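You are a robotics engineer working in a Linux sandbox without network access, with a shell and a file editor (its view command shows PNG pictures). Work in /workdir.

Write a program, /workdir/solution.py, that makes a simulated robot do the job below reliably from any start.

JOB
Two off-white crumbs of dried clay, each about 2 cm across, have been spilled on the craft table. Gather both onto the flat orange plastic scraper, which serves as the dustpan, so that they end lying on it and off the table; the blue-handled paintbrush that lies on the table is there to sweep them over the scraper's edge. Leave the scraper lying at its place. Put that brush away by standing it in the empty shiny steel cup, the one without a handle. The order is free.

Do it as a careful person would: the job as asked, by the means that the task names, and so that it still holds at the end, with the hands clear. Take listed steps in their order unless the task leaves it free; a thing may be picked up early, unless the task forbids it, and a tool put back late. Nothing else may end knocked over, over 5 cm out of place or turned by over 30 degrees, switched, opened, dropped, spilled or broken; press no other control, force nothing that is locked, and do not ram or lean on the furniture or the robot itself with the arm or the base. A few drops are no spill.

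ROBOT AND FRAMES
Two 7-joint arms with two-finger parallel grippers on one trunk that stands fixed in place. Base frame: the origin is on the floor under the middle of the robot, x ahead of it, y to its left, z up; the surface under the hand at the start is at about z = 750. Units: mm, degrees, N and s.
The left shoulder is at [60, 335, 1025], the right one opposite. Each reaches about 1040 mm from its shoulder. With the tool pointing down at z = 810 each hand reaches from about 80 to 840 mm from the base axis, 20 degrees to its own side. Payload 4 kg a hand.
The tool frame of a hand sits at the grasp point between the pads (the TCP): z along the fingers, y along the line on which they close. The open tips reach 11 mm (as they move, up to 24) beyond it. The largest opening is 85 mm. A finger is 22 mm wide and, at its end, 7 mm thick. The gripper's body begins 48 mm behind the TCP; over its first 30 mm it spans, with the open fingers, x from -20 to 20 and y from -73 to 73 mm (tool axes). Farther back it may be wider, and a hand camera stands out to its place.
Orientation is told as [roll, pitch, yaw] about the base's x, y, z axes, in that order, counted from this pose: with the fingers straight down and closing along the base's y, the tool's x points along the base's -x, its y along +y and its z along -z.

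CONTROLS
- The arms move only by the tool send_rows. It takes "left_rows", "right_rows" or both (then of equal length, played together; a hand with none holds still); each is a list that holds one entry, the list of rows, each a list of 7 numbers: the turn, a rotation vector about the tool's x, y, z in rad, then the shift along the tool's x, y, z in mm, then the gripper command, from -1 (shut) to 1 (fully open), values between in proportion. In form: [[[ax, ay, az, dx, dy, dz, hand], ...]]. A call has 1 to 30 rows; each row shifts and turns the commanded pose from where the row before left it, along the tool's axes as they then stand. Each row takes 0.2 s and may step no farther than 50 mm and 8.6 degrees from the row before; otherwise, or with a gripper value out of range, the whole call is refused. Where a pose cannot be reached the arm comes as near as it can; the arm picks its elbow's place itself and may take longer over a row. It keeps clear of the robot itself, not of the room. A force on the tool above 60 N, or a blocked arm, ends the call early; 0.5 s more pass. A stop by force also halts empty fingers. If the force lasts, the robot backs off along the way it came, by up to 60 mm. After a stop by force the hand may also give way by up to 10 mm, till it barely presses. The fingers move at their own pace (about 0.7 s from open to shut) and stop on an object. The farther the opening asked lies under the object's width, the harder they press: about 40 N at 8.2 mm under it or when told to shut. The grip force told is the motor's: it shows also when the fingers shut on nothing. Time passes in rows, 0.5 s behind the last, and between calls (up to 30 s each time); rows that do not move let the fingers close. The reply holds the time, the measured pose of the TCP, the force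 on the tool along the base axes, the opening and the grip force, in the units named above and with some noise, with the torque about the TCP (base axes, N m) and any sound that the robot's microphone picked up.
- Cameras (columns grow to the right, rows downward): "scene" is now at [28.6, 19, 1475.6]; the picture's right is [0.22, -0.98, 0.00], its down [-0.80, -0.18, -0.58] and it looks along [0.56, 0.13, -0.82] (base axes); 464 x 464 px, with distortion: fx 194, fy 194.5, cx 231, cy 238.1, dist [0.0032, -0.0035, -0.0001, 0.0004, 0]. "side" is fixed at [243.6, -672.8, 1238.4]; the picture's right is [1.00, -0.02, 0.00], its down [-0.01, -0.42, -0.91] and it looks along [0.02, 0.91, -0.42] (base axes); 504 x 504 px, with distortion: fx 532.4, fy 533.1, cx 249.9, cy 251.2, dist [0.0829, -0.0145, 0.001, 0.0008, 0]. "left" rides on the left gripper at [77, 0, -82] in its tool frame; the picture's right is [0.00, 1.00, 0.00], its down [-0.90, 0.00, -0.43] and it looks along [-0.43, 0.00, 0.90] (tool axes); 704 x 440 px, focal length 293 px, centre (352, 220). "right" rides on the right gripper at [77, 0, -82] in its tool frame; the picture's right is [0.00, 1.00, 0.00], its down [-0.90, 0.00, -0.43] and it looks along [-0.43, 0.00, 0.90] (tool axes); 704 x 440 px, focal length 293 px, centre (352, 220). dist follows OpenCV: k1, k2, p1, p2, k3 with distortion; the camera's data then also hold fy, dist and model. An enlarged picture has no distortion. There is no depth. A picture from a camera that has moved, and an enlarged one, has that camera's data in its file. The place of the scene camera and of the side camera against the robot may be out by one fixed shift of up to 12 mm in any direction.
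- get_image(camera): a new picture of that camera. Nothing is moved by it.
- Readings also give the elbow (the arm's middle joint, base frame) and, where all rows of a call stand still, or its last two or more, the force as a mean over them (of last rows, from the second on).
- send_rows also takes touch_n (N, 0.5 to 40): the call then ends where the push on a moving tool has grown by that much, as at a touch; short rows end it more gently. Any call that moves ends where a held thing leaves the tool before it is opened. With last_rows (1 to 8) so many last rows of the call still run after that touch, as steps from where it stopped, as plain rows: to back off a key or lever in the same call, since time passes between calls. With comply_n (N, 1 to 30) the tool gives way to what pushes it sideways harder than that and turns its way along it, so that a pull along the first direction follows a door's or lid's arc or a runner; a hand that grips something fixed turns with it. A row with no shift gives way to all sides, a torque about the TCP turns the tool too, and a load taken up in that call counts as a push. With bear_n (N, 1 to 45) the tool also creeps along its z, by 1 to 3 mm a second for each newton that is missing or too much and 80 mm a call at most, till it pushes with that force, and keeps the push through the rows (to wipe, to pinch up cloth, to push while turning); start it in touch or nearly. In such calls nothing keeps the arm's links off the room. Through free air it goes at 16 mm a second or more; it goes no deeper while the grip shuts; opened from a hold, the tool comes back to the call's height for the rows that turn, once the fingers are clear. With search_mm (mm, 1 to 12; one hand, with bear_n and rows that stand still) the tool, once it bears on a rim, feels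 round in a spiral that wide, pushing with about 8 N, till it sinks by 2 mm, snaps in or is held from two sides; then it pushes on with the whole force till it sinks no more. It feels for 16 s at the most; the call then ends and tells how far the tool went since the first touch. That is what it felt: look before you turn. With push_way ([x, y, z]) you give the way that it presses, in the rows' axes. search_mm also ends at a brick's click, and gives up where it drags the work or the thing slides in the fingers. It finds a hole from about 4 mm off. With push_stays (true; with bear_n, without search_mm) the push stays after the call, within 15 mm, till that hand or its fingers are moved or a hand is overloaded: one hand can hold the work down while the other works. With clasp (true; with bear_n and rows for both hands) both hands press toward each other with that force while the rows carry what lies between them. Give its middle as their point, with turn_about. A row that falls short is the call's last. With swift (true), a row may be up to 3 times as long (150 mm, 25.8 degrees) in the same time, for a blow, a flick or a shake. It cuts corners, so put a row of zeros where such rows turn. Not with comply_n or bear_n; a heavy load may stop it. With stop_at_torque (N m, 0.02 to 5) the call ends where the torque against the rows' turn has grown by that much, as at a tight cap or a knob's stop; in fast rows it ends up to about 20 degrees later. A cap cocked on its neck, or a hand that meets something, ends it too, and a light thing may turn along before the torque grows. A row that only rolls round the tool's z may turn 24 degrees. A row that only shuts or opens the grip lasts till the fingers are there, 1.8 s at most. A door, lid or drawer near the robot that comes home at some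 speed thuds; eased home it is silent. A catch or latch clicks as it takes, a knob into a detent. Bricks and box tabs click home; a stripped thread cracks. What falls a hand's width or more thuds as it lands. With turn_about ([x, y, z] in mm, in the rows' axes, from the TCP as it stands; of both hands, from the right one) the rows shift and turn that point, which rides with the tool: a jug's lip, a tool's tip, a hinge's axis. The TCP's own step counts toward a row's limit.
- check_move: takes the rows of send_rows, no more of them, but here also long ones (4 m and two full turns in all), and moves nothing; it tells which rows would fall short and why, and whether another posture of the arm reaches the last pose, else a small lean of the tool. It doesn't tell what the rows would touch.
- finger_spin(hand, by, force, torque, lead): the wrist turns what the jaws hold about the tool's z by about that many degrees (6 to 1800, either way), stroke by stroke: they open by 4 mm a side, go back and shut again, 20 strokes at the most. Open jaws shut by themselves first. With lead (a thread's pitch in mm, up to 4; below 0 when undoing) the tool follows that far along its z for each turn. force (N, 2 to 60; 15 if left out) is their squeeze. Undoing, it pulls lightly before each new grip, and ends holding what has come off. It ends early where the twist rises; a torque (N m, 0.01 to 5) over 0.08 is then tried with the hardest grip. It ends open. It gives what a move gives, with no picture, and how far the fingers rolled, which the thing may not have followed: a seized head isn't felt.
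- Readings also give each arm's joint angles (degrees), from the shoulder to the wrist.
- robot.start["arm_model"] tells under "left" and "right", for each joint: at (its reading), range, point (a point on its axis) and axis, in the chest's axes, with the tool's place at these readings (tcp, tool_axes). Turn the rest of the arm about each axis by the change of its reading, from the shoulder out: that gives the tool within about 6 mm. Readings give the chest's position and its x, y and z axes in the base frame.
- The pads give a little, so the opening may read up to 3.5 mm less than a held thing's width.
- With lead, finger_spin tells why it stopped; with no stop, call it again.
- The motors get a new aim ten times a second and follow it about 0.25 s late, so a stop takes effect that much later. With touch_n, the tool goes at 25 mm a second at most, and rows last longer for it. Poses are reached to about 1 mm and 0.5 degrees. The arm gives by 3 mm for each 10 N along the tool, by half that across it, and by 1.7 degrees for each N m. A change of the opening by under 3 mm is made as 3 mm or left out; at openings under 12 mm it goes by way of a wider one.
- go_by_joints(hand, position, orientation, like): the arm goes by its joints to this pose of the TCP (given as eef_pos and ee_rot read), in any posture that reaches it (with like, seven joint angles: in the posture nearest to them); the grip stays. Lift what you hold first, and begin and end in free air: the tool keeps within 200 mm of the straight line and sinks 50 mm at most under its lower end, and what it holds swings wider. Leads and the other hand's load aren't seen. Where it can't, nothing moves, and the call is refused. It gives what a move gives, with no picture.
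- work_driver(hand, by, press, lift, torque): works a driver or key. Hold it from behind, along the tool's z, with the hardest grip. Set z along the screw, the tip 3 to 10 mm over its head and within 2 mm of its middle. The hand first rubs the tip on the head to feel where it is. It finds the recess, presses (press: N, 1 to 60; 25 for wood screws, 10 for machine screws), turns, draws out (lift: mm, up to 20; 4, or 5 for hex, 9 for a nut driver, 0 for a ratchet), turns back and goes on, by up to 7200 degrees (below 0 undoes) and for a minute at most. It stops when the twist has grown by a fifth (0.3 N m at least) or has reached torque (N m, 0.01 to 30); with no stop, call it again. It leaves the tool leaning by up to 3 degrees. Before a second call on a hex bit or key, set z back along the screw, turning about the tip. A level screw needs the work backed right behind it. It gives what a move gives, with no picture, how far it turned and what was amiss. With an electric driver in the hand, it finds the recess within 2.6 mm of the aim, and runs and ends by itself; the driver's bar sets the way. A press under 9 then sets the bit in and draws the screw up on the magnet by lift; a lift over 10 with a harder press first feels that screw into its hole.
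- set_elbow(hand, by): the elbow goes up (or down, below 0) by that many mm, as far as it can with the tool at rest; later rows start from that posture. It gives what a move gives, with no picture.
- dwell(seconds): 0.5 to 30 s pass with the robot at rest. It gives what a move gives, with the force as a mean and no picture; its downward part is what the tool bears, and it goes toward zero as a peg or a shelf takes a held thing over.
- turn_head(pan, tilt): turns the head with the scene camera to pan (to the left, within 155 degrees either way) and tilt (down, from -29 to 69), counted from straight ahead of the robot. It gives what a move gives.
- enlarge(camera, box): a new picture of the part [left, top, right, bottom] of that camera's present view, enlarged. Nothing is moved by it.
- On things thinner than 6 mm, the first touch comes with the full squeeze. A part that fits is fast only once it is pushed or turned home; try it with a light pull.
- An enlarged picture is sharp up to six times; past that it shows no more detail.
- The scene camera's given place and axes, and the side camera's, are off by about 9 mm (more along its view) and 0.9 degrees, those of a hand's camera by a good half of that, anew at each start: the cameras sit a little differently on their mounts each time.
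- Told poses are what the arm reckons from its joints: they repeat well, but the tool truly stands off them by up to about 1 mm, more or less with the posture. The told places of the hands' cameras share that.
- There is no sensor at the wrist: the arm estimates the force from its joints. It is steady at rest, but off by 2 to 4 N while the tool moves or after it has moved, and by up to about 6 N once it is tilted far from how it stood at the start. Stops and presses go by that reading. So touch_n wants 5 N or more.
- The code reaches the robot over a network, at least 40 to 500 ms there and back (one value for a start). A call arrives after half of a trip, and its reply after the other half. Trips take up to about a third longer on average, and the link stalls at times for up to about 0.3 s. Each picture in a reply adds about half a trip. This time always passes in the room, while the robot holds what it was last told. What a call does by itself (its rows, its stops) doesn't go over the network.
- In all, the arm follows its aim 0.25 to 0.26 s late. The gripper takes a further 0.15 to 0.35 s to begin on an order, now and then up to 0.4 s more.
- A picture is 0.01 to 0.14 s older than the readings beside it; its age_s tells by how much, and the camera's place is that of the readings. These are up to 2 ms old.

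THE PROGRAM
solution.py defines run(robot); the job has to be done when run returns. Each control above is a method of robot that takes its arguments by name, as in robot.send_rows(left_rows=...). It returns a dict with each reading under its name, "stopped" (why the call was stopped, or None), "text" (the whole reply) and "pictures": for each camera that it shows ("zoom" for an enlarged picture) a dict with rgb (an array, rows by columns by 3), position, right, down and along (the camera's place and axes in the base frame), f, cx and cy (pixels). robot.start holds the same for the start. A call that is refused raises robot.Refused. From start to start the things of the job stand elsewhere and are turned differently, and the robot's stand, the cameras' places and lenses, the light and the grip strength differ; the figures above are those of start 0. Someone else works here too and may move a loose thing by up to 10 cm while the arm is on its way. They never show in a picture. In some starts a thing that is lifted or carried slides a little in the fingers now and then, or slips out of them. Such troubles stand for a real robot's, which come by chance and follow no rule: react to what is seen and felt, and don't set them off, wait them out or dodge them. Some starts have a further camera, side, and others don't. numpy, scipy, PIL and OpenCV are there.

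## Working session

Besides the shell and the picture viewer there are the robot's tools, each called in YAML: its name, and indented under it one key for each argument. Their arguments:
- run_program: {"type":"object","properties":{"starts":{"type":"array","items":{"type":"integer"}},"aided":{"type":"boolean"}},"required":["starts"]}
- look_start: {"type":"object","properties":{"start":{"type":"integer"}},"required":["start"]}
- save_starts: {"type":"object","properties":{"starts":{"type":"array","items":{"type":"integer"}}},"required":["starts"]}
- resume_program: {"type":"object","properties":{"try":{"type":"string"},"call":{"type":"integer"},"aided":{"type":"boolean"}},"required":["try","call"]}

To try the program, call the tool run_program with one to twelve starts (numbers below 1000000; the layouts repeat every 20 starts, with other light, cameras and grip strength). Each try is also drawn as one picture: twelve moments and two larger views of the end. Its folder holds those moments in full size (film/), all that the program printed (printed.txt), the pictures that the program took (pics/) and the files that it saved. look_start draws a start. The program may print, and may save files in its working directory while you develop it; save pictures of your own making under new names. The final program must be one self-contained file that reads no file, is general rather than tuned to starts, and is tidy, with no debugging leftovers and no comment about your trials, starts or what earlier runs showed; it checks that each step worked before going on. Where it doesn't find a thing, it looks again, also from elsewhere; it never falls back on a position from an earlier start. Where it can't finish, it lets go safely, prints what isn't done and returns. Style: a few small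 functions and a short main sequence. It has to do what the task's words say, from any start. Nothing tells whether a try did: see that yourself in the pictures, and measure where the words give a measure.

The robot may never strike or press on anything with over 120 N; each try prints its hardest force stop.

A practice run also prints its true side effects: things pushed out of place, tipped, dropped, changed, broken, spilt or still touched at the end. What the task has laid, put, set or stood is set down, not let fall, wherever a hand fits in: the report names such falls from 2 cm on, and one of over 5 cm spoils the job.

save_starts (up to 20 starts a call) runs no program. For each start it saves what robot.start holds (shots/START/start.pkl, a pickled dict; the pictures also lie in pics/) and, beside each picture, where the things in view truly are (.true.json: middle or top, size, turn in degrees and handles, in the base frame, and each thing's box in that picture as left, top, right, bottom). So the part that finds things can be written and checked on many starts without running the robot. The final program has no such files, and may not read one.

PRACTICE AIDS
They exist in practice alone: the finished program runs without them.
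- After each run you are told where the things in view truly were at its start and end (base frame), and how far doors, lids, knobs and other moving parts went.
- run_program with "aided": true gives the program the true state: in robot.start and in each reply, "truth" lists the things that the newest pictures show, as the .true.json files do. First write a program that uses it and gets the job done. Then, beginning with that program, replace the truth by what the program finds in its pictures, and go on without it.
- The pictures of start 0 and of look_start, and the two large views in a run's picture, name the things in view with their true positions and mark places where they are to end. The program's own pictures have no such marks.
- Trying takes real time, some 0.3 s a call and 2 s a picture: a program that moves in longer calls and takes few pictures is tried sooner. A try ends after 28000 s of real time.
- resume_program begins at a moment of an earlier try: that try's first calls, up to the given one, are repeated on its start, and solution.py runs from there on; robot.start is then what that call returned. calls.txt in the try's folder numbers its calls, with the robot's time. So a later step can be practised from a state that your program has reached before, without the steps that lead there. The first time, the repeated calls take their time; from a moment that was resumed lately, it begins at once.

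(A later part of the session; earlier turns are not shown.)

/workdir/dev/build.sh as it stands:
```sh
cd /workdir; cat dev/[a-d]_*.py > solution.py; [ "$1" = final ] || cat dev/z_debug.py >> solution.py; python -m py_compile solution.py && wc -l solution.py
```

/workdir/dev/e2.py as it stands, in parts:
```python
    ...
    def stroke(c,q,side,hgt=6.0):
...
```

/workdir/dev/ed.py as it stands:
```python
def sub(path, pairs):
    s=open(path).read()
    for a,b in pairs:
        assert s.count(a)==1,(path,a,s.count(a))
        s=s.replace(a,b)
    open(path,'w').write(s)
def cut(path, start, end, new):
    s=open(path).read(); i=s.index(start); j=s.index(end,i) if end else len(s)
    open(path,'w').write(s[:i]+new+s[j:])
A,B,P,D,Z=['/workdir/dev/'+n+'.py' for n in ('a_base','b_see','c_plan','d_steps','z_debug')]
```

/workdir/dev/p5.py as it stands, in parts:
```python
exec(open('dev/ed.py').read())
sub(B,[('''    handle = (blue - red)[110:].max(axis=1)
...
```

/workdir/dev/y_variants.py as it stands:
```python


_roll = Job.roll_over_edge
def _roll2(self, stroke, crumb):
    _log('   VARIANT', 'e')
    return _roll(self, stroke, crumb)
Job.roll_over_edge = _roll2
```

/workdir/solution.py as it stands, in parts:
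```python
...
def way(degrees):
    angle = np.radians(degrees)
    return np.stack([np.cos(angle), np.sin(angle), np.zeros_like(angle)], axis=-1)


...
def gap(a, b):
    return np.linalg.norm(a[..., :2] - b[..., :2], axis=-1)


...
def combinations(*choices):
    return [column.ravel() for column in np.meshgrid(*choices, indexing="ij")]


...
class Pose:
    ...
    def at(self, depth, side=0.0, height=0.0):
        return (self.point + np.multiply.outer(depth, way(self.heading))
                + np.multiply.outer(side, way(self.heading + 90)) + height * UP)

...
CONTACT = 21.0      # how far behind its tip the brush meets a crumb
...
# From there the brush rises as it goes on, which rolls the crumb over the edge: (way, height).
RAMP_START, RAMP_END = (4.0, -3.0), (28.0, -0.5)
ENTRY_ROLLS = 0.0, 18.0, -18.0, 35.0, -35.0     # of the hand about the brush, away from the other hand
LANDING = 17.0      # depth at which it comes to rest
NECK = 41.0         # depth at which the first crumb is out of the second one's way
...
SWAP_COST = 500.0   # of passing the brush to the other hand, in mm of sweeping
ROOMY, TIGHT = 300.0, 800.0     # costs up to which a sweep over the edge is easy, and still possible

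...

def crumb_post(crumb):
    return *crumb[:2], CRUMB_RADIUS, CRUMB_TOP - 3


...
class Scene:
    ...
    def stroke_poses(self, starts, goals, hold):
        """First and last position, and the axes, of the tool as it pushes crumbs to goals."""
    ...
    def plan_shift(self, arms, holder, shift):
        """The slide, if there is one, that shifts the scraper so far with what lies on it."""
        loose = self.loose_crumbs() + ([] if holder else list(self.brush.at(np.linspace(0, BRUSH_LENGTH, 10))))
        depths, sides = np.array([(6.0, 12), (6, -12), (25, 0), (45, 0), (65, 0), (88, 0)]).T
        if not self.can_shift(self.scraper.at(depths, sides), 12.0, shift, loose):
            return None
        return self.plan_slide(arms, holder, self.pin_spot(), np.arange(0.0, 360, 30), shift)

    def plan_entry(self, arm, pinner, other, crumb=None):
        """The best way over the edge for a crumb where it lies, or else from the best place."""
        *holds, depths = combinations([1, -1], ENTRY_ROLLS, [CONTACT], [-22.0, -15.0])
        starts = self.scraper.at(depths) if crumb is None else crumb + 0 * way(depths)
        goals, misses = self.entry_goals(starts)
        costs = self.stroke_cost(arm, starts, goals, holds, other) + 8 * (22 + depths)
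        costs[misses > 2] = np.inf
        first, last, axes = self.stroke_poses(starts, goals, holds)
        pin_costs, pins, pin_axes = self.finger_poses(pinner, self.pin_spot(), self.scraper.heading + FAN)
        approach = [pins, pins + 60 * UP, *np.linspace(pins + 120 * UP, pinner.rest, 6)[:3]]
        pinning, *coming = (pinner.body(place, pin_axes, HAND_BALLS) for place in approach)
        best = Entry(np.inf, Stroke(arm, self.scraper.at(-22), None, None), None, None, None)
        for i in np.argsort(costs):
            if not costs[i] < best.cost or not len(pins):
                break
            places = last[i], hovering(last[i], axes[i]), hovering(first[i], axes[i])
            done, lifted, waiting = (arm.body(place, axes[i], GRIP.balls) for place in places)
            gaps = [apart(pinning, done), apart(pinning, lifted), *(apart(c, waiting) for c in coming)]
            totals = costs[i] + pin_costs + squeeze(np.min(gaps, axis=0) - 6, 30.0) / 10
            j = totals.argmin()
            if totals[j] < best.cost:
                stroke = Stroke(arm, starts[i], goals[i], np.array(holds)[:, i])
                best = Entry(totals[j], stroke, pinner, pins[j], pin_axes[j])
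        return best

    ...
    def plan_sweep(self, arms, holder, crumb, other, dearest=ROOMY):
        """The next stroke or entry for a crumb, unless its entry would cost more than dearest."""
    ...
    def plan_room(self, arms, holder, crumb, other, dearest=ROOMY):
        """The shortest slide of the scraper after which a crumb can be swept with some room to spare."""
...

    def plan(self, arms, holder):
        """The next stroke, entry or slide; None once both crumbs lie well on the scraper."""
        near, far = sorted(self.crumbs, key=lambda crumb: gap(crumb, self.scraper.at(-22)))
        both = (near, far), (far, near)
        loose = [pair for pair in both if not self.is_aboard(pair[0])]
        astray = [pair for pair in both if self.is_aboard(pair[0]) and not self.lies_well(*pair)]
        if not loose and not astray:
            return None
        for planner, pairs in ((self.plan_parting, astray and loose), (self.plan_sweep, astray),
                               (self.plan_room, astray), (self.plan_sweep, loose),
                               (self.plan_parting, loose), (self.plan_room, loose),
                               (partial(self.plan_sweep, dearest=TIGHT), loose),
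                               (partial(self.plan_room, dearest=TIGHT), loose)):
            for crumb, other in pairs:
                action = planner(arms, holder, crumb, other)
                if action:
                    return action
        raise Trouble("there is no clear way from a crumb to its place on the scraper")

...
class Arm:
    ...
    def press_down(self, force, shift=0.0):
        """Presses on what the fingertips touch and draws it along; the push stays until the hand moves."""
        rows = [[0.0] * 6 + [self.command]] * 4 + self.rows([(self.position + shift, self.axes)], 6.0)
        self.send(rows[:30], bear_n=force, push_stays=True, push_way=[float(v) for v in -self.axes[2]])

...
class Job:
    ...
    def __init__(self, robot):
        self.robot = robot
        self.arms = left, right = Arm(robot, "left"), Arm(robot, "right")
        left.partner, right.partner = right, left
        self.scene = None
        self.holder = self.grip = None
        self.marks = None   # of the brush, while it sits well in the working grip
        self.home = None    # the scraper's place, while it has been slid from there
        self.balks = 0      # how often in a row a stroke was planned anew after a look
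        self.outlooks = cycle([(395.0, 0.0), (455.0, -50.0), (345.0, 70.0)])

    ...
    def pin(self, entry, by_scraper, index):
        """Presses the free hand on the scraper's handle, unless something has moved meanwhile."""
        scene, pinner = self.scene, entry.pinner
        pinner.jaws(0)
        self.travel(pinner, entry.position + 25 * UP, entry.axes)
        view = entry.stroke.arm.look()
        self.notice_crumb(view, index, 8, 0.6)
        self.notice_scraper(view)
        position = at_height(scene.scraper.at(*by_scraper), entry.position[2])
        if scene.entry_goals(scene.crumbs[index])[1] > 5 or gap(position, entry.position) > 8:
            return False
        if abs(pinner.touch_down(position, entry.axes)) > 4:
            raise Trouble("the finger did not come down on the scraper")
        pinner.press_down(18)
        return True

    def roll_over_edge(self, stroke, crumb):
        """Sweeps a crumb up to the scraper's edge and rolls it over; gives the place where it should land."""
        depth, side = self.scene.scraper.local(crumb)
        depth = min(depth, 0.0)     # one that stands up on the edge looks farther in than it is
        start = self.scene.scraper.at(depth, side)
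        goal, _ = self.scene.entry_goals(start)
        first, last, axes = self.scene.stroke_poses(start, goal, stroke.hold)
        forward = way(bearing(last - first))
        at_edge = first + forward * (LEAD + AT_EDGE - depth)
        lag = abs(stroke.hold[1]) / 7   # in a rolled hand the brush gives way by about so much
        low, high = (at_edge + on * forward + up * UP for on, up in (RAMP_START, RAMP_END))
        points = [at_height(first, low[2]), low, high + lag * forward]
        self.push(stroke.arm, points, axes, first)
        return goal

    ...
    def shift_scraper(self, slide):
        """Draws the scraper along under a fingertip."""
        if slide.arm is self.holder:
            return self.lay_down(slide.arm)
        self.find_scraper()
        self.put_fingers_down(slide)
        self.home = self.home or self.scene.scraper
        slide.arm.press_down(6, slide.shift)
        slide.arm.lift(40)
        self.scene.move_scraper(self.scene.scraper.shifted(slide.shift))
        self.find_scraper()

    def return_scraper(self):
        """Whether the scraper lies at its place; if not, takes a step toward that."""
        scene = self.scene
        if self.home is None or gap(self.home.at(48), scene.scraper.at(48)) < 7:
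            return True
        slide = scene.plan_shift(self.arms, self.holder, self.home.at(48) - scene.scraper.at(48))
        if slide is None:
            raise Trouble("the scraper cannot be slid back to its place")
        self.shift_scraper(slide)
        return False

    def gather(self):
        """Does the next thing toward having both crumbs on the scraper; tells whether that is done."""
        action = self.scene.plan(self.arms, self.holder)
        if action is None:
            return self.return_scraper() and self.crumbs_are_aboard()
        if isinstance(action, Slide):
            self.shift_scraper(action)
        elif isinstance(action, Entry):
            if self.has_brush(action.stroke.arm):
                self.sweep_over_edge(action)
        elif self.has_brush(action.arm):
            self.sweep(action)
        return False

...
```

run_program:
  starts: [13,5,8,9,18,19,3,10,33,14,12,29]
  aided: true

```text
start 13: the program ran to its end; ended at 1213 s after 629 calls; force stops 0; side effects: crumb on the floor; blue brush is still touched; picture: runs/030_start13/film.png
truly, at the start (base frame, mm): blue paintbrush middle [520.0, 33.0, 754.0], turned 6.0 degrees; clay crumb middle [360.0, 139.0, 757.0], turned -133.0 degrees; orange plastic scraper middle [356.0, -123.0, 751.0], turned 114.0 degrees; clay crumb middle [440.0, -156.0, 756.0], turned 87.0 degrees; steel tool cup middle [546.0, 253.0, 795.0], turned -54.0 degrees; patterned mug middle [620.0, 413.0, 797.0], turned 150.0 degrees; peach clay ball middle [712.0, 260.0, 765.0]; yellow clay punch middle [723.0, 328.0, 763.0], turned 90.0 degrees; red clay punch middle [728.0, 316.0, 763.0], turned 90.0 degrees; pink needle tool middle [400.0, 599.0, 753.0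], turned 90.0 degrees; small wire coil middle [714.0, 258.0, 755.0], turned 90.0 degrees; small clear box middle [725.0, 322.0, 759.0], turned 125.0 degrees; clear clay press plate middle [618.0, 575.0, 767.0], turned 98.0 degrees; clay berry pot middle [713.0, -278.0, 775.0], turned 170.0 degrees; sealed white clay pack middle [732.0, 469.0, 757.0]
truly, at the end (base frame, mm): blue paintbrush middle [384.0, -400.0, 998.0], turned 0.0 degrees; clay crumb middle [448.0, -31.0, 756.0], turned -108.0 degrees; orange plastic scraper middle [350.0, -123.0, 751.0], turned 114.0 degrees; clay crumb middle [641.0, -476.0, 6.0], turned -70.0 degrees; steel tool cup middle [546.0, 253.0, 795.0], turned -54.0 degrees; patterned mug middle [620.0, 413.0, 797.0], turned 150.0 degrees; pink needle tool middle [400.0, 599.0, 753.0], turned 90.0 degrees; clear clay press plate middle [618.0, 575.0, 767.0], turned 98.0 degrees; unpainted puppy figurine middle [688.0, -500.0, 776.0], turned 100.0 degrees; clay flower pot middle [725.0, -390.0, 775.0], turned 90.0 degrees; clay pebble pot middle [719.0, -334.0, 775.0], turned 130.0 degrees; clay berry pot middle [713.0, -278.0, 775.0], turned 170.0 degrees; checked drying tray middle [710.0, -290.0, 754.0], turned 90.0 degrees; peach clay ball middle [712.0, 260.0, 765.0]; sealed white clay pack middle [732.0, 469.0, 757.0]; small wire coil middle [714.0, 258.0, 755.0], turned 90.0 degrees
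truly, parts that move: long-nose pliers handle turns from 0 (shut) to 14 (open) degrees: -0 at the start, -0 to -0 on the way, -0 at the end

start 5: the program ran to its end; ended at 1894 s after 854 calls; force stops 0; side effects: blue brush is still touched; picture: runs/030_start5/film.png
truly, at the start (base frame, mm): blue paintbrush middle [279.0, 219.0, 754.0], turned 120.0 degrees; clay crumb middle [392.0, 72.0, 757.0], turned -134.0 degrees; orange plastic scraper middle [344.0, -42.0, 751.0], turned 161.0 degrees; clay crumb middle [297.0, -143.0, 756.0], turned -104.0 degrees; steel tool cup middle [415.0, 193.0, 795.0], turned 90.0 degrees; patterned mug middle [520.0, 463.0, 797.0], turned 150.0 degrees; peach clay ball middle [612.0, 310.0, 765.0]; small wire coil middle [614.0, 308.0, 755.0], turned 90.0 degrees; yellow clay punch middle [623.0, 378.0, 763.0], turned 90.0 degrees; red clay punch middle [628.0, 366.0, 763.0], turned 90.0 degrees; small clear box middle [625.0, 372.0, 759.0], turned 125.0 degrees; white clay disc middle [648.0, 233.0, 754.0]; crumpled tissue middle [632.0, 176.0, 760.0]; short pink modelling tool middle [694.0, 312.0, 754.0], turned 96.0 degrees; long-nose pliers handle middle [674.0, 393.0, 755.0], turned to -0.0 degrees (shut 0.0, open 14.0); long-nose pliers middle [658.0, 430.0, 755.0], turned 2.0 degrees
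truly, at the end (base frame, mm): blue paintbrush middle [334.0, -469.0, 997.0], turned 0.0 degrees; clay crumb middle [413.0, -182.0, 759.0], turned 31.0 degrees; orange plastic scraper middle [344.0, -41.0, 751.0], turned 161.0 degrees; clay crumb middle [284.0, -160.0, 756.0], turned 10.0 degrees; steel tool cup middle [415.0, 193.0, 795.0], turned 90.0 degrees; patterned mug middle [520.0, 463.0, 797.0], turned 150.0 degrees; pink needle tool middle [300.0, 649.0, 753.0], turned 90.0 degrees; unpainted puppy figurine middle [588.0, -450.0, 776.0], turned 100.0 degrees; clear clay press plate middle [518.0, 625.0, 767.0], turned 98.0 degrees; grey work tile middle [550.0, -600.0, 753.0], turned 85.0 degrees; yellow clay punch middle [623.0, 378.0, 763.0], turned 90.0 degrees; sealed white clay pack middle [632.0, 519.0, 757.0]; clay flower pot middle [625.0, -340.0, 775.0], turned 90.0 degrees; red clay punch middle [628.0, 366.0, 763.0], turned 90.0 degrees; small clear box middle [625.0, 372.0, 759.0], turned 125.0 degrees; peach clay ball middle [612.0, 310.0, 765.0]
truly, parts that move: long-nose pliers handle turns from 0 (shut) to 14 (open) degrees: -0 at the start, -0 to -0 on the way, -0 at the end

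start 8: the program ran to its end; ended at 1835 s after 1169 calls; force stops 0; side effects: scraper was pushed out of place; blue brush is still touched; picture: runs/030_start8/film.png
truly, at the start (base frame, mm): blue paintbrush middle [450.0, -129.0, 754.0], turned -103.0 degrees; clay crumb middle [298.0, -102.0, 757.0], turned -81.0 degrees; orange plastic scraper middle [310.0, 32.0, 751.0], turned 56.0 degrees; clay crumb middle [277.0, -56.0, 756.0], turned -54.0 degrees; steel tool cup middle [507.0, 177.0, 795.0], turned 26.0 degrees; clay berry pot middle [663.0, -228.0, 775.0], turned 170.0 degrees; clay pebble pot middle [669.0, -284.0, 775.0], turned 130.0 degrees; checked drying tray middle [660.0, -240.0, 754.0], turned 90.0 degrees; clay flower pot middle [675.0, -340.0, 775.0], turned 90.0 degrees; unpainted puppy figurine middle [638.0, -450.0, 776.0], turned 100.0 degrees; pink paint dish middle [745.0, -435.0, 756.0], turned 90.0 degrees; crumpled tissue middle [682.0, 176.0, 760.0]; peach clay ball middle [662.0, 311.0, 765.0]
truly, at the end (base frame, mm): blue paintbrush middle [358.0, -37.0, 790.0], turned 142.0 degrees; clay crumb middle [353.0, 54.0, 759.0], turned -53.0 degrees; orange plastic scraper middle [371.0, 78.0, 751.0], turned 49.0 degrees; clay crumb middle [358.0, -134.0, 756.0], turned 33.0 degrees; steel tool cup middle [507.0, 177.0, 795.0], turned 26.0 degrees; pink needle tool middle [350.0, 649.0, 753.0], turned 90.0 degrees; clear clay press plate middle [568.0, 625.0, 767.0], turned 98.0 degrees; patterned mug middle [570.0, 464.0, 797.0], turned 150.0 degrees; clay berry pot middle [663.0, -228.0, 775.0], turned 170.0 degrees; checked drying tray middle [660.0, -240.0, 754.0], turned 90.0 degrees; crumpled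 tissue middle [682.0, 176.0, 760.0]; white tile middle [738.0, 22.0, 755.0], turned 93.0 degrees; clay pebble pot middle [669.0, -284.0, 775.0], turned 130.0 degrees; black saucepan middle [805.0, -21.0, 817.0], turned -36.0 degrees; white clay disc middle [698.0, 233.0, 754.0]; thick wire coil middle [692.0, 682.0, 755.0], turned 90.0 degrees
truly, parts that move: long-nose pliers handle turns from 0 (shut) to 14 (open) degrees: -0 at the start, -0 to -0 on the way, -0 at the end

start 9: the program ran to its end; ended at 1843 s after 1160 calls; force stops 0; side effects: scraper was pushed out of place; blue brush is still touched; picture: runs/030_start9/film.png
truly, at the start (base frame, mm): blue paintbrush middle [501.0, 82.0, 754.0], turned 118.0 degrees; clay crumb middle [559.0, -24.0, 757.0], turned 49.0 degrees; orange plastic scraper middle [344.0, 122.0, 751.0], turned 137.0 degrees; clay crumb middle [493.0, -54.0, 756.0], turned 172.0 degrees; steel tool cup middle [529.0, 253.0, 795.0], turned -117.0 degrees; clay berry pot middle [663.0, -228.0, 775.0], turned 170.0 degrees; peach clay ball middle [662.0, 310.0, 765.0]; checked drying tray middle [660.0, -240.0, 754.0], turned 90.0 degrees; patterned mug middle [570.0, 463.0, 797.0], turned 150.0 degrees; crumpled tissue middle [682.0, 176.0, 760.0]; clay pebble pot middle [669.0, -284.0, 775.0], turned 130.0 degrees; small wire coil middle [664.0, 308.0, 755.0], turned 90.0 degrees; white clay disc middle [698.0, 233.0, 754.0]; black saucepan middle [805.0, -21.0, 817.0], turned -36.0 degrees
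truly, at the end (base frame, mm): blue paintbrush middle [349.0, 32.0, 789.0], turned 69.0 degrees; clay crumb middle [510.0, 17.0, 756.0], turned -70.0 degrees; orange plastic scraper middle [284.0, 123.0, 751.0], turned 156.0 degrees; clay crumb middle [316.0, 112.0, 758.0], turned 41.0 degrees; steel tool cup middle [529.0, 253.0, 795.0], turned -117.0 degrees; pink needle tool middle [350.0, 649.0, 753.0], turned 90.0 degrees; crumpled tissue middle [682.0, 176.0, 760.0]; clear clay press plate middle [568.0, 625.0, 767.0], turned 98.0 degrees; patterned mug middle [570.0, 463.0, 797.0], turned 150.0 degrees; white tile middle [738.0, 22.0, 755.0], turned 93.0 degrees; white clay disc middle [698.0, 233.0, 754.0]; peach clay ball middle [662.0, 310.0, 765.0]; small wire coil middle [664.0, 308.0, 755.0], turned 90.0 degrees; black saucepan middle [805.0, -21.0, 817.0], turned -36.0 degrees; clay berry pot middle [663.0, -228.0, 775.0], turned 170.0 degrees; checked drying tray middle [660.0, -240.0, 754.0], turned 90.0 degrees
truly, parts that move: long-nose pliers handle turns from 0 (shut) to 14 (open) degrees: -0 at the start, -0 to -0 on the way, -0 at the end

start 18: the program ran to its end; ended at 1924 s after 1136 calls; force stops 0; side effects: blue brush is still touched; picture: runs/030_start18/film.png
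truly, at the start (base frame, mm): blue paintbrush middle [357.0, 92.0, 754.0], turned -163.0 degrees; clay crumb middle [620.0, -108.0, 757.0], turned 5.0 degrees; orange plastic scraper middle [387.0, -203.0, 751.0], turned 162.0 degrees; clay crumb middle [540.0, -106.0, 756.0], turned -59.0 degrees; steel tool cup middle [578.0, 94.0, 795.0], turned -171.0 degrees; clay berry pot middle [713.0, -278.0, 775.0], turned 170.0 degrees; checked drying tray middle [710.0, -290.0, 754.0], turned 90.0 degrees; clay pebble pot middle [719.0, -334.0, 775.0], turned 130.0 degrees; clay flower pot middle [725.0, -390.0, 775.0], turned 90.0 degrees; unpainted puppy figurine middle [688.0, -500.0, 776.0], turned 100.0 degrees; black saucepan middle [855.0, -71.0, 817.0], turned -36.0 degrees
truly, at the end (base frame, mm): blue paintbrush middle [383.0, -400.0, 998.0], turned 0.0 degrees; clay crumb middle [498.0, -100.0, 757.0], turned -90.0 degrees; orange plastic scraper middle [341.0, -184.0, 751.0], turned 152.0 degrees; clay crumb middle [403.0, -218.0, 756.0], turned -157.0 degrees; steel tool cup middle [578.0, 94.0, 795.0], turned -171.0 degrees; patterned mug middle [620.0, 414.0, 797.0], turned 150.0 degrees; pink needle tool middle [400.0, 599.0, 753.0], turned 90.0 degrees; clear clay press plate middle [618.0, 575.0, 767.0], turned 98.0 degrees; unpainted puppy figurine middle [688.0, -500.0, 776.0], turned 100.0 degrees; clay flower pot middle [725.0, -390.0, 775.0], turned 90.0 degrees; clay pebble pot middle [719.0, -334.0, 775.0], turned 130.0 degrees; clay berry pot middle [713.0, -278.0, 775.0], turned 170.0 degrees; checked drying tray middle [710.0, -290.0, 754.0], turned 90.0 degrees; peach clay ball middle [712.0, 261.0, 765.0]; sealed white clay pack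 middle [731.0, 470.0, 757.0]; small wire coil middle [714.0, 258.0, 755.0], turned 90.0 degrees
truly, parts that move: long-nose pliers handle turns from 0 (shut) to 14 (open) degrees: -0 at the start, -0 to -0 on the way, -0 at the end

start 19: the program ran to its end; ended at 1020 s after 512 calls; force stops 2, the hardest at 76 N; side effects: scraper was pushed out of place; steel cup was pushed out of place; blue brush is still touched; picture: runs/030_start19/film.png
truly, at the start (base frame, mm): blue paintbrush middle [359.0, 142.0, 754.0], turned 91.0 degrees; clay crumb middle [488.0, 199.0, 757.0], turned -147.0 degrees; orange plastic scraper middle [309.0, -187.0, 751.0], turned 123.0 degrees; clay crumb middle [261.0, 92.0, 756.0], turned 123.0 degrees; steel tool cup middle [549.0, 73.0, 795.0], turned 171.0 degrees; patterned mug middle [570.0, 414.0, 797.0], turned 150.0 degrees; peach clay ball middle [662.0, 261.0, 765.0]; yellow clay punch middle [672.0, 328.0, 763.0], turned 90.0 degrees; red clay punch middle [677.0, 317.0, 763.0], turned 90.0 degrees; small clear box middle [675.0, 322.0, 759.0], turned 125.0 degrees; small wire coil middle [664.0, 258.0, 755.0], turned 90.0 degrees
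truly, at the end (base frame, mm): blue paintbrush middle [330.0, -471.0, 996.0], turned 0.0 degrees; clay crumb middle [297.0, -265.0, 756.0], turned -138.0 degrees; orange plastic scraper middle [299.0, -194.0, 751.0], turned 86.0 degrees; clay crumb middle [472.0, -277.0, 756.0], turned 20.0 degrees; steel tool cup middle [312.0, -354.0, 795.0], turned 151.0 degrees; pink needle tool middle [350.0, 599.0, 753.0], turned 90.0 degrees; patterned mug middle [570.0, 414.0, 797.0], turned 150.0 degrees; clear clay press plate middle [568.0, 575.0, 767.0], turned 98.0 degrees; unpainted puppy figurine middle [638.0, -500.0, 776.0], turned 100.0 degrees; grey work tile middle [600.0, -650.0, 753.0], turned 85.0 degrees; clay flower pot middle [675.0, -390.0, 775.0], turned 90.0 degrees; sealed white clay pack middle [681.0, 470.0, 757.0]; clay pebble pot middle [669.0, -334.0, 775.0], turned 130.0 degrees
truly, parts that move: long-nose pliers handle turns from 0 (shut) to 14 (open) degrees: -0 at the start, -0 to -0 on the way, -0 at the end

start 3: the program ran to its end; ended at 1769 s after 903 calls; force stops 0; side effects: blue brush is still touched; picture: runs/030_start3/film.png
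truly, at the start (base frame, mm): blue paintbrush middle [361.0, 157.0, 754.0], turned 102.0 degrees; clay crumb middle [402.0, -7.0, 757.0], turned -130.0 degrees; orange plastic scraper middle [351.0, -318.0, 751.0], turned 134.0 degrees; clay crumb middle [523.0, -52.0, 756.0], turned 60.0 degrees; steel tool cup middle [462.0, 167.0, 795.0], turned -9.0 degrees; clay berry pot middle [613.0, -328.0, 775.0], turned 170.0 degrees; black saucepan middle [755.0, -121.0, 817.0], turned -36.0 degrees; patterned mug middle [520.0, 364.0, 797.0], turned 150.0 degrees; checked drying tray middle [610.0, -340.0, 754.0], turned 90.0 degrees; white tile middle [688.0, -78.0, 755.0], turned 93.0 degrees; peach clay ball middle [612.0, 211.0, 765.0]; clay pebble pot middle [619.0, -384.0, 775.0], turned 130.0 degrees; small wire coil middle [614.0, 208.0, 755.0], turned 90.0 degrees; red clay punch middle [627.0, 266.0, 763.0], turned 90.0 degrees; yellow clay punch middle [622.0, 278.0, 763.0], turned 90.0 degrees; crumpled tissue middle [632.0, 76.0, 760.0]
truly, at the end (base frame, mm): blue paintbrush middle [443.0, -350.0, 997.0], turned 0.0 degrees; clay crumb middle [518.0, -352.0, 756.0], turned -120.0 degrees; orange plastic scraper middle [351.0, -318.0, 751.0], turned 133.0 degrees; clay crumb middle [449.0, -299.0, 756.0], turned 21.0 degrees; steel tool cup middle [448.0, 225.0, 795.0], turned -8.0 degrees; patterned mug middle [520.0, 364.0, 797.0], turned 150.0 degrees; clay berry pot middle [613.0, -328.0, 775.0], turned 170.0 degrees; clay pebble pot middle [619.0, -384.0, 775.0], turned 130.0 degrees; checked drying tray middle [610.0, -340.0, 754.0], turned 90.0 degrees; clay flower pot middle [625.0, -440.0, 775.0], turned 90.0 degrees; yellow clay punch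 middle [622.0, 278.0, 763.0], turned 90.0 degrees; red clay punch middle [627.0, 266.0, 763.0], turned 90.0 degrees; small clear box middle [625.0, 272.0, 759.0], turned 125.0 degrees; clear clay press plate middle [518.0, 525.0, 767.0], turned 98.0 degrees; sealed white clay pack middle [631.0, 420.0, 757.0]; peach clay ball middle [612.0, 211.0, 765.0]
truly, parts that move: long-nose pliers handle turns from 0 (shut) to 14 (open) degrees: -0 at the start, -0 to -0 on the way, -0 at the end

start 10: the program ran to its end; ended at 1806 s after 885 calls; force stops 0; side effects: blue brush is still touched; picture: runs/030_start10/film.png
truly, at the start (base frame, mm): blue paintbrush middle [432.0, -364.0, 754.0], turned -72.0 degrees; clay crumb middle [360.0, 106.0, 757.0], turned -122.0 degrees; orange plastic scraper middle [272.0, -129.0, 751.0], turned -104.0 degrees; clay crumb middle [288.0, -354.0, 756.0], turned -15.0 degrees; steel tool cup middle [488.0, 199.0, 795.0], turned -123.0 degrees; clay berry pot middle [613.0, -328.0, 775.0], turned 170.0 degrees; clay pebble pot middle [619.0, -384.0, 775.0], turned 130.0 degrees; checked drying tray middle [610.0, -340.0, 754.0], turned 90.0 degrees; clay flower pot middle [625.0, -440.0, 775.0], turned 90.0 degrees; unpainted puppy figurine middle [588.0, -550.0, 776.0], turned 100.0 degrees
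truly, at the end (base frame, mm): blue paintbrush middle [234.0, -30.0, 788.0], turned -18.0 degrees; clay crumb middle [431.0, -134.0, 756.0], turned -91.0 degrees; orange plastic scraper middle [261.0, -149.0, 751.0], turned -107.0 degrees; clay crumb middle [251.0, -123.0, 757.0], turned 1.0 degrees; steel tool cup middle [488.0, 199.0, 795.0], turned -123.0 degrees; grey work tile middle [550.0, -700.0, 753.0], turned 85.0 degrees; unpainted puppy figurine middle [588.0, -550.0, 776.0], turned 100.0 degrees; crumpled tissue middle [632.0, 76.0, 760.0]; white clay disc middle [648.0, 133.0, 754.0]; peach clay ball middle [612.0, 211.0, 765.0]; white tile middle [688.0, -78.0, 755.0], turned 93.0 degrees; clay flower pot middle [625.0, -440.0, 775.0], turned 90.0 degrees; yellow paint dish middle [695.0, -610.0, 756.0], turned 90.0 degrees
truly, parts that move: long-nose pliers handle turns from 0 (shut) to 14 (open) degrees: -0 at the start, -0 to -0 on the way, -0 at the end

start 33: the program ran to its end; ended at 1754 s after 1117 calls; force stops 0; side effects: blue brush is still touched; picture: runs/030_start33/film.png
truly, at the start (base frame, mm): blue paintbrush middle [520.0, 33.0, 754.0], turned 6.0 degrees; clay crumb middle [360.0, 139.0, 757.0], turned -133.0 degrees; orange plastic scraper middle [356.0, -123.0, 751.0], turned 114.0 degrees; clay crumb middle [440.0, -156.0, 756.0], turned 87.0 degrees; steel tool cup middle [546.0, 253.0, 795.0], turned -54.0 degrees; patterned mug middle [620.0, 413.0, 797.0], turned 150.0 degrees; peach clay ball middle [712.0, 260.0, 765.0]; yellow clay punch middle [723.0, 328.0, 763.0], turned 90.0 degrees; red clay punch middle [728.0, 316.0, 763.0], turned 90.0 degrees; small wire coil middle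 [714.0, 258.0, 755.0], turned 90.0 degrees; small clear box middle [725.0, 322.0, 759.0], turned 125.0 degrees; pink needle tool middle [400.0, 599.0, 753.0], turned 90.0 degrees
truly, at the end (base frame, mm): blue paintbrush middle [447.0, -194.0, 784.0], turned -156.0 degrees; clay crumb middle [356.0, -136.0, 760.0], turned -156.0 degrees; orange plastic scraper middle [352.0, -111.0, 751.0], turned 113.0 degrees; clay crumb middle [516.0, -88.0, 757.0], turned -97.0 degrees; steel tool cup middle [546.0, 253.0, 795.0], turned -54.0 degrees; pink needle tool middle [400.0, 599.0, 753.0], turned 90.0 degrees; clay berry pot middle [713.0, -278.0, 775.0], turned 170.0 degrees; checked drying tray middle [710.0, -290.0, 754.0], turned 90.0 degrees; clay pebble pot middle [719.0, -334.0, 775.0], turned 130.0 degrees; clay flower pot middle [725.0, -390.0, 775.0], turned 90.0 degrees; unpainted puppy figurine middle [688.0, -500.0, 776.0], turned 100.0 degrees; clear clay press plate middle [618.0, 575.0, 767.0], turned 98.0 degrees; white tile middle [788.0, -28.0, 755.0], turned 93.0 degrees; black saucepan middle [855.0, -71.0, 817.0], turned -36.0 degrees; patterned mug middle [620.0, 413.0, 797.0], turned 150.0 degrees

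start 14: the program ran to its end; ended at 1784 s after 815 calls; force stops 0; side effects: blue brush is still touched; picture: runs/030_start14/film.png
truly, at the start (base frame, mm): blue paintbrush middle [345.0, 95.0, 754.0], turned 123.0 degrees; clay crumb middle [333.0, -60.0, 757.0], turned 142.0 degrees; orange plastic scraper middle [529.0, -231.0, 751.0], turned 88.0 degrees; clay crumb middle [531.0, -343.0, 756.0], turned -6.0 degrees; steel tool cup middle [582.0, 200.0, 795.0], turned 104.0 degrees; patterned mug middle [620.0, 364.0, 797.0], turned 150.0 degrees; peach clay ball middle [712.0, 211.0, 765.0]; small wire coil middle [714.0, 208.0, 755.0], turned 90.0 degrees; crumpled tissue middle [732.0, 76.0, 760.0]; red clay punch middle [727.0, 267.0, 763.0], turned 90.0 degrees; yellow clay punch middle [722.0, 278.0, 763.0], turned 90.0 degrees; white clay disc middle [748.0, 133.0, 754.0]; small clear box middle [725.0, 272.0, 759.0], turned 125.0 degrees
truly, at the end (base frame, mm): blue paintbrush middle [443.0, -350.0, 998.0], turned 0.0 degrees; clay crumb middle [333.0, -60.0, 757.0], turned 142.0 degrees; orange plastic scraper middle [529.0, -231.0, 751.0], turned 88.0 degrees; clay crumb middle [531.0, -343.0, 756.0], turned -6.0 degrees; steel tool cup middle [582.0, 200.0, 795.0], turned 104.0 degrees; patterned mug middle [620.0, 364.0, 797.0], turned 150.0 degrees; pink needle tool middle [400.0, 549.0, 753.0], turned 90.0 degrees; clear clay press plate middle [618.0, 525.0, 767.0], turned 98.0 degrees; clay berry pot middle [713.0, -328.0, 775.0], turned 170.0 degrees; clay pebble pot middle [719.0, -384.0, 775.0], turned 130.0 degrees; checked drying tray middle [710.0, -340.0, 754.0], turned 90.0 degrees; yellow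 clay punch middle [722.0, 278.0, 763.0], turned 90.0 degrees; clay flower pot middle [725.0, -440.0, 775.0], turned 90.0 degrees; red clay punch middle [727.0, 267.0, 763.0], turned 90.0 degrees; small clear box middle [725.0, 272.0, 759.0], turned 125.0 degrees; peach clay ball middle [712.0, 211.0, 765.0]
truly, parts that move: long-nose pliers handle turns from 0 (shut) to 14 (open) degrees: -0 at the start, -0 to -0 on the way, -0 at the end

start 12: the program ran to its end; ended at 1826 s after 1005 calls; force stops 0; side effects: blue brush is still touched; picture: runs/030_start12/film.png
truly, at the start (base frame, mm): blue paintbrush middle [506.0, -321.0, 754.0], turned -97.0 degrees; clay crumb middle [528.0, 182.0, 757.0], turned -56.0 degrees; orange plastic scraper middle [324.0, -356.0, 751.0], turned -122.0 degrees; clay crumb middle [311.0, -26.0, 756.0], turned -2.0 degrees; steel tool cup middle [607.0, 214.0, 795.0], turned 94.0 degrees; patterned mug middle [620.0, 414.0, 797.0], turned 150.0 degrees; peach clay ball middle [712.0, 261.0, 765.0]
truly, at the end (base frame, mm): blue paintbrush middle [336.0, -265.0, 783.0], turned -25.0 degrees; clay crumb middle [343.0, -366.0, 759.0], turned -92.0 degrees; orange plastic scraper middle [329.0, -386.0, 751.0], turned -120.0 degrees; clay crumb middle [477.0, -280.0, 756.0], turned -60.0 degrees; steel tool cup middle [607.0, 214.0, 795.0], turned 94.0 degrees; checked drying tray middle [710.0, -290.0, 754.0], turned 90.0 degrees; clay pebble pot middle [719.0, -334.0, 775.0], turned 130.0 degrees; clay flower pot middle [725.0, -390.0, 775.0], turned 90.0 degrees; unpainted puppy figurine middle [688.0, -500.0, 776.0], turned 100.0 degrees; grey work tile middle [650.0, -650.0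, 753.0], turned 85.0 degrees
truly, parts that move: long-nose pliers handle turns from 0 (shut) to 14 (open) degrees: -0 at the start, -0 to -0 on the way, -0 at the end

start 29: the program ran to its end; ended at 1758 s after 1054 calls; force stops 0; side effects: blue brush is still touched; picture: runs/030_start29/film.png
truly, at the start (base frame, mm): blue paintbrush middle [501.0, 82.0, 754.0], turned 118.0 degrees; clay crumb middle [559.0, -24.0, 757.0], turned 49.0 degrees; orange plastic scraper middle [344.0, 122.0, 751.0], turned 137.0 degrees; clay crumb middle [493.0, -54.0, 756.0], turned 172.0 degrees; steel tool cup middle [529.0, 253.0, 795.0], turned -117.0 degrees; clay berry pot middle [663.0, -228.0, 775.0], turned 170.0 degrees; checked drying tray middle [660.0, -240.0, 754.0], turned 90.0 degrees; clay pebble pot middle [669.0, -284.0, 775.0], turned 130.0 degrees; black saucepan middle [805.0, -21.0, 817.0], turned -36.0 degrees; patterned mug middle [570.0, 463.0, 797.0], turned 150.0 degrees; white tile middle [738.0, 22.0, 755.0], turned 93.0 degrees; clay flower pot middle [675.0, -340.0, 775.0], turned 90.0 degrees
truly, at the end (base frame, mm): blue paintbrush middle [383.0, -400.0, 996.0], turned 0.0 degrees; clay crumb middle [548.0, 26.0, 756.0], turned -59.0 degrees; orange plastic scraper middle [341.0, 122.0, 751.0], turned 142.0 degrees; clay crumb middle [431.0, -35.0, 756.0], turned -81.0 degrees; steel tool cup middle [529.0, 253.0, 795.0], turned -117.0 degrees; patterned mug middle [570.0, 463.0, 797.0], turned 150.0 degrees; unpainted puppy figurine middle [638.0, -450.0, 776.0], turned 100.0 degrees; pink needle tool middle [350.0, 649.0, 753.0], turned 90.0 degrees; yellow clay punch middle [673.0, 378.0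, 763.0], turned 90.0 degrees; peach clay ball middle [662.0, 310.0, 765.0]; clay flower pot middle [675.0, -340.0, 775.0], turned 90.0 degrees; red clay punch middle [678.0, 366.0, 763.0], turned 90.0 degrees; small clear box middle [675.0, 372.0, 759.0], turned 125.0 degrees; clay pebble pot middle [669.0, -284.0, 775.0], turned 130.0 degrees; clear clay press plate middle [568.0, 625.0, 767.0], turned 98.0 degrees; small wire coil middle [664.0, 308.0, 755.0], turned 90.0 degrees
truly, parts that move: long-nose pliers handle turns from 0 (shut) to 14 (open) degrees: -0 at the start, -0 to -0 on the way, -0 at the end
```

```bash
cd /workdir; cat runs/030*/res.txt | grep land | awk '{print $1,$4,$2,$5,"land",$10,$11,"z",$13,"t",$15,"S",$21,$22,"g",$24}' | sort | tr '\n' ';' | sed 's/;/\n/g' | column -c 200; cat runs/030*/res.txt | grep -v land | cut -d' ' -f3- | cut -c1-70 | sort | uniq -c | sort -rn | head; cut -c1-150 runs/030_start19/log.txt | head -30; cat runs/030_start19/res.txt | cut -c1-120
```

```text
     33 ERR False OutOfReach('the left arm cannot get to a pose')
     25 ERR  OutOfReach('the left arm cannot get to a pose')
     17 ERR True OutOfReach('the left arm cannot get to a pose')
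      5 ERR False Trouble('the left arm was stopped: it fell short')
      2 NOENTRY -22 -3
      2 ERR False Trouble('the cup is not where it was')
      1 NOENTRY 445 -179
      1 NOENTRY 20 -162
      1 NOENTRY -90 -99
      1 NOENTRY -9 8
 40 #13 survey True (276,-357) (308,-108) | T (275,-360) (309,-112) S309,-187,123
 70 #28 pick_up r G63/0   m16,175
133 #60 sweep_over_edge c106 r 349,-246>326,-213 s-1 r35  (278,-358) (13,-4) | T (276,-361) (17,-3 t153) S309,-188,123
145 #67 lay_down r  
159 #81 pick_up r G63/0   m16,175
193 #99    STOP stopped in row 5 (left hand): the force on the tool passed its limit at 76 N (the readings
220 #114 lay_down r  
235 #128 pick_up r G63/0   m16,175
298 #158 survey True (440,-184) (-33,-172) m16,175 | T (445,-179) (-32,-171 t144) S302,-194,89
324 #167    STOP stopped in row 4 (left hand): the force on the tool passed its limit at 62 N (the readings
339 #175 find_cup !! the cup is not where it was
339 #175 lay_down r !! the cup is not where it was
446 #220 look_for [1]  (-32,-174) (-9,7) | T (-9,8 t153) (-32,-171 t144) S302,-194,89
446 #220 survey True (-32,-174) (-9,7) | T (-9,8 t153) (-32,-171 t144) S302,-194,89
460 #230 lay_down r  
478 #247 pick_up r G63/0   m16,175
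556 #287 find_cup !! the cup is not where it was
556 #287 lay_down r !! the cup is not where it was
647 #328 survey !! the cup, the scraper or the brush is not to be seen
647 #328 Traceback (most recent call last):
  File "solution.py", line 1682, in run
    if job.has_brush(L): break
       ~~~~~~~~~~~~~^^^
  File "solution.py", line 1285, in has_brush
    self.lay_down(arm)
    ~~~~~~~~~~~~~^^^^^
  File "solution.py", line 1576, in g
    try: r = f(self, *a)
             ~^^^^^^^^^^
  File "solution.py", line 1255, in lay_down
midlight 1 r r-35 t0=1 from -23 1 land 17 3 z 8 t 153 btilt 48 F 2 S 1 0 g 25 seat False
light 0 NOENTRY 445 -179
flat 1 ERR False OutOfReach('the left arm cannot get to a pose')
mid 0 NOENTRY -9 8
midlight 1 ERR False Trouble('the cup is not where it was')
light 0 NOENTRY -22 -3
flat 1 ERR False Trouble('the cup is not where it was')
flat 0 ERR False OutOfReach('the left arm cannot get to a pose')
light 1 ERR False OutOfReach('the left arm cannot get to a pose')
midlight 0 ERR False OutOfReach('the left arm cannot get to a pose')bash: column: command not found
```

```bash
cd /workdir && cat > dev/rs.py <<'E'
import glob,sys,collections
R=collections.defaultdict(list)
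for pat in sys.argv[1:]:
  for f in sorted(glob.glob('/workdir/runs/%s*/res.txt'%pat)):
    for l in open(f):
        w=l.split()
        if 'land' not in w: continue
        t0=int(w[4][3:]); d,s=int(w[9]),int(w[10]); S=int(w[w.index('S')+1])
        R[w[0],abs(int(w[3][1:])),t0>12].append((w[1],d,s,int(w[12]),S,int(w[3][1:])))
for k in sorted(R,key=lambda k:(k[2],k)):
    ok=lambda r: r[1]>3 and r[3]>=8 and abs(r[2])<(20 if r[1]<14 else 12 if r[1]<24 else 7)
    v=R[k]; print(*k[:2],'inv'*k[2],'%d/%d'%(sum(map(ok,v)),len(v)),'S',[r[4] for r in v],' '.join('%s%d,%d%s'%('' if ok(r) else '*',r[1],r[2],'+'*(r[5]>0)) for r in v))
E
python dev/rs.py 029 030 | sed 's/, /,/g'
```

```text
flat 0  7/9 S [1,1,1,2,4,6,4,3,3] 17,4 10,-2 13,-3 *18,24 4,-2 18,-3 19,-2 *13,24 15,3
flat 18  7/8 S [1,0,2,1,1,1,0,2] 19,0 18,6 16,2 11,2 21,4 11,5 18,-2 *36,-34
flat 35  7/7 S [2,1,0,0,0,2,1] 20,2 16,-3 14,3 24,2 14,3 22,0 15,4
light 0  5/6 S [0,2,1,1,1,2] *49,-26 20,-2 15,-2 16,-1 13,-2 16,11
light 18  6/7 S [1,0,0,1,1,1,3] 14,6 19,7 *30,-14 15,7 17,7 18,-1 17,-11
light 35  2/2 S [0,0] 12,1 24,6
mid 0  6/7 S [2,1,1,1,1,2,3] 15,-6 *-20,-2 17,-2 16,4 16,-3 11,6 18,5
mid 18  10/11 S [1,0,1,0,0,0,0,1,0,1,1] 12,-2 16,6 14,2 17,-4 19,2 7,1 12,6 *-21,-1 10,6 16,-5 17,7
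mid 35  4/4 S [0,0,0,0] 19,1 13,5 15,11 12,-3
midlight 0  8/8 S [3,1,1,2,0,1,3,2] 16,-3 11,2 23,-3 14,0 10,4 12,-2 19,-1 14,-2
midlight 18  9/9 S [0,1,0,1,2,0,0,1,0] 14,6 14,1 10,8 11,2 13,2 20,3 20,-4 12,4 19,-3
midlight 35  6/7 S [0,1,1,0,0,1,1] 13,1 17,-2 14,-3 14,0 15,-1 17,3 *19,20
flat 0 inv 1/1 S [0] 15,4
flat 18 inv 0/1 S [1] *26,17
flat 35 inv 0/1 S [1] *32,16
light 0 inv 2/2 S [0,1] 18,-2 18,-3
light 18 inv 3/4 S [0,0,0,1] 22,6 *27,7 25,4 20,-3
light 35 inv 2/4 S [1,0,1,0] *27,-17 25,0 28,3 *33,-7
mid 0 inv 2/2 S [0,0] 21,3 24,4
mid 18 inv 2/2 S [1,0] 24,3 22,3
mid 35 inv 2/3 S [1,0,0] 32,1 *29,14 31,-3
midlight 0 inv 3/4 S [1,0,1,0] *16,24 14,5 21,1 23,-3
midlight 18 inv 4/4 S [0,0,0,1] 21,0 10,8 23,11 24,3
```

```bash
cd /workdir; cat > /tmp/e5.py <<'E'
exec(open('dev/ed.py').read())
sub(P,[
('RAMP_START, RAMP_END = (4.0, -3.0), (28.0, -0.5)','RAMP_START, RAMP_END = (4.0, -1.0), (28.0, 1.0)'),
('''ENTRY_ROLLS = 0.0, 18.0, -18.0, 35.0, -35.0     # of the hand about the brush, away from the other hand
''',''),
('''def crumb_post(crumb):''','''def lag(hold):
    """How far the brush gives way backward in a rolled hand as a crumb tips up under it."""
    return 15.0 * np.tan(np.radians(np.abs(hold[1])))


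def crumb_post(crumb):'''),
('''        *holds, depths = combinations([1, -1], ENTRY_ROLLS, [CONTACT], [-22.0, -15.0])
''','''        sides, rolls, contacts, depths = combinations([1, -1], [0.0, 18.0, 35.0], [CONTACT], [-22.0, -15.0])
        holds = sides, -sides * rolls, contacts     # rolled backward, the brush gives way and does not jam
'''),
('''other) + 8 * (22 + depths)
''','''other) + 8 * (22 + depths) + 55 * (rolls == 0)
'''),
('''        first, last, axes = self.stroke_poses(starts, goals, holds)
        pin_costs''','''        first, last, axes = self.stroke_poses(starts, goals, holds)
        last += lag(holds)[:, None] * way(self.scraper.heading)
        pin_costs'''),
])
sub(D,[
('''        lag = abs(stroke.hold[1]) / 7   # in a rolled hand the brush gives way by about so much
''',''),
('high + lag * forward','high + lag(stroke.hold) * forward'),
('''        self.home = None    # the scraper's place, while it has been slid from there
''','''        self.drift = np.zeros(3)    # how far the robot itself has shifted the scraper
        self.touched = None         # where the scraper lay when a hand last came down on it
'''),
('''        pinner.press_down(18)
''','''        pinner.press_down(18)
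        self.touched = scene.scraper
'''),
('''        self.home = self.home or self.scene.scraper
''','''        self.touched = self.scene.scraper
'''),
('''    def return_scraper(self):
        """Whether the scraper lies at its place; if not, takes a step toward that."""
        scene = self.scene
        if self.home is None or gap(self.home.at(48), scene.scraper.at(48)) < 7:
            return True
        slide = scene.plan_shift(self.arms, self.holder, self.home.at(48) - scene.scraper.at(48))
''','''    def note_drift(self):
        if self.touched:
            self.drift += self.scene.scraper.at(48) - self.touched.at(48)
        self.touched = None

    def return_scraper(self):
        """Whether the scraper lies at its place; if not, takes a step toward that."""
        self.note_drift()
        if np.linalg.norm(self.drift) < 14:
            return True
        slide = self.scene.plan_shift(self.arms, self.holder, -self.drift)
'''),
('''        action = self.scene.plan(self.arms, self.holder)
''','''        self.note_drift()
        action = self.scene.plan(self.arms, self.holder)
'''),
])
E
python /tmp/e5.py; python dev/sim.py;  sh dev/build.sh; cat dev/y_variants.py >> solution.py
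```

```text
0 True 1.1s (r 63/0)[r]...E212...../30E224
1 True 1.1s (r 63/0)[r].../-30E273/-35./30.../30./-30E285/-35
2 True 1.2s {l -42,-8}(l 63/0)[l]....E94/-18.....E105/-18
3 True 1.4s (r 140/20)[r]....E94/18.....E106/18
4 True 0.8s (r 115/0)[r]..E218....../30E230
5 True 0.7s (r 87/0)[l]..E94/-18...E105/-18
6 True 0.4s (r 115/0)[l]..E94/18....E105/18
7 True 0.5s (l 63/0)[l]../30E140/-35./-30t.../-30E152/-35
8 True 1.0s (r 63/0)[r].E133..E145
9 True 1.0s (r 63/0)[r]..E94/18...E106/18
10 True 0.8s (r 87/0)[l]..E94/-18../-30...E105/-18
11 True 0.5s (r 63/0)[r].E270/-18...E275/-18
12 True 0.7s (r 87/0)[l].../-30E94/-18./-30./30..../-30E105/-18
13 True 1.2s (r 63/0)[r].E94/-18.....E105/-18
14 True 1.0s (r 63/0)[r].E94/18.....E105/18
15 True 1.3s (l 63/0)[l]../30E115/-35./-30.../-30E127/-35
16 True 1.4s <l -69,10>(r 115/0)[r]./-30..E147../30...E159
17 True 0.6s (r 63/0)[r].E296/-35.<l -23,-32>./30.E125/-18
18 True 1.6s (r 63/0)[r]..E94/-18../30.E105/-18
19 True 1.7s (r 63/0)[r]....E94/-18../-30.....E105/-18
1628 solution.py
```

```bash
cd /workdir && cat > /tmp/e6.py <<'E'
exec(open('dev/ed.py').read())
sub(P,[
('ROOMY, TIGHT = 300.0, 800.0','ROOMY, TIGHT = 320.0, 800.0'),
('''    def plan(self, arms, holder):''','''    def plan_tight(self, *case):
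        """A sweep with little room to spare, unless a slide of the scraper makes more."""
        action = self.plan_sweep(*case, TIGHT)
        return action and (self.plan_room(*case) or action)

    def plan(self, arms, holder):'''),
('''        for planner, pairs in ((self.plan_parting, astray and loose), (self.plan_sweep, astray),
                               (self.plan_room, astray), (self.plan_sweep, loose),
                               (self.plan_parting, loose), (self.plan_room, loose),
                               (partial(self.plan_sweep, dearest=TIGHT), loose),
                               (partial(self.plan_room, dearest=TIGHT), loose)):
''','''        for planner, pairs in ((self.plan_parting, astray and loose), (self.plan_sweep, astray),
                               (self.plan_room, astray), (self.plan_sweep, loose), (self.plan_tight, loose),
                               (self.plan_parting, loose), (self.plan_room, loose),
                               (partial(self.plan_room, dearest=TIGHT), loose)):
'''),
])
E
python /tmp/e6.py; sh dev/build.sh; cat dev/y_variants.py >> solution.py; cat dev/sim2.py;  (nohup python dev/sim3.py 200 390 > dev/sim3.out 2>&1 &)
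```

```text
1632 solution.py
import os; os.environ['OMP_NUM_THREADS']=os.environ['OPENBLAS_NUM_THREADS']='1'
exec(open('/workdir/dev/sim.py').read())
from multiprocessing import Pool
def make(n,f,seed):
    r=np.random.default_rng(seed*100+n); sc=load_scene(f); S=sc.scraper; kind=seed%5
    def stray():
        while 1:
            p=S.at(r.uniform(-25,75),r.uniform(-55,55),7)
            if -32<scraper_margin(S,p)<-8 and sc.table.room(p)>10 and p[0]>sc.table.front+8 and gap(p,sc.cup)>52: return p
    def marginal():
        while 1:
            p=S.at(r.uniform(3,28),r.uniform(-25,25),7)
            if -3<scraper_margin(S,p)<5: return p
    neck=S.at(r.uniform(36,46),r.uniform(-2,2),7)
    while 1:
        cr=[[neck,stray()],[sc.crumbs[0],stray()],[stray(),stray()],[neck,marginal()],[neck,stray()]][kind]
        if gap(*cr)>19: break
    sc.crumbs=cr
    job=Job(FakeRobot); h=int(np.argmin([sc.plan_entry(a,a.partner,S.at(41)).cost for a in job.arms]))
    return sc,h
def one(a):
    sc,h=make(*a); d=' '.join('(%d,%d)'%sc.scraper.local(c) for c in sc.crumbs)
    ok,t=dry(sc,h); return a[0],a[2],ok,d,t
if __name__=='__main__' and sys.argv[0].endswith('sim2.py'):
    lo,hi=int(sys.argv[1]),int(sys.argv[2])
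    res=Pool(2).map(one,[(n,f,s) for n,f in scenes().items() if n!=16 for s in range(lo,hi)],1)
    pickle.dump(res,open('/workdir/dev/sim2.pkl','wb'))
    print(sum(r[2] for r in res),len(res),'soft',sum('!' in r[4] for r in res),'slides',sum('<' in r[4] for r in res),'swaps',sum('[' in r[4] for r in res))
    for r in res:
        if not r[2] or '!' in r[4] or '<' in r[4]: print(*r)
```

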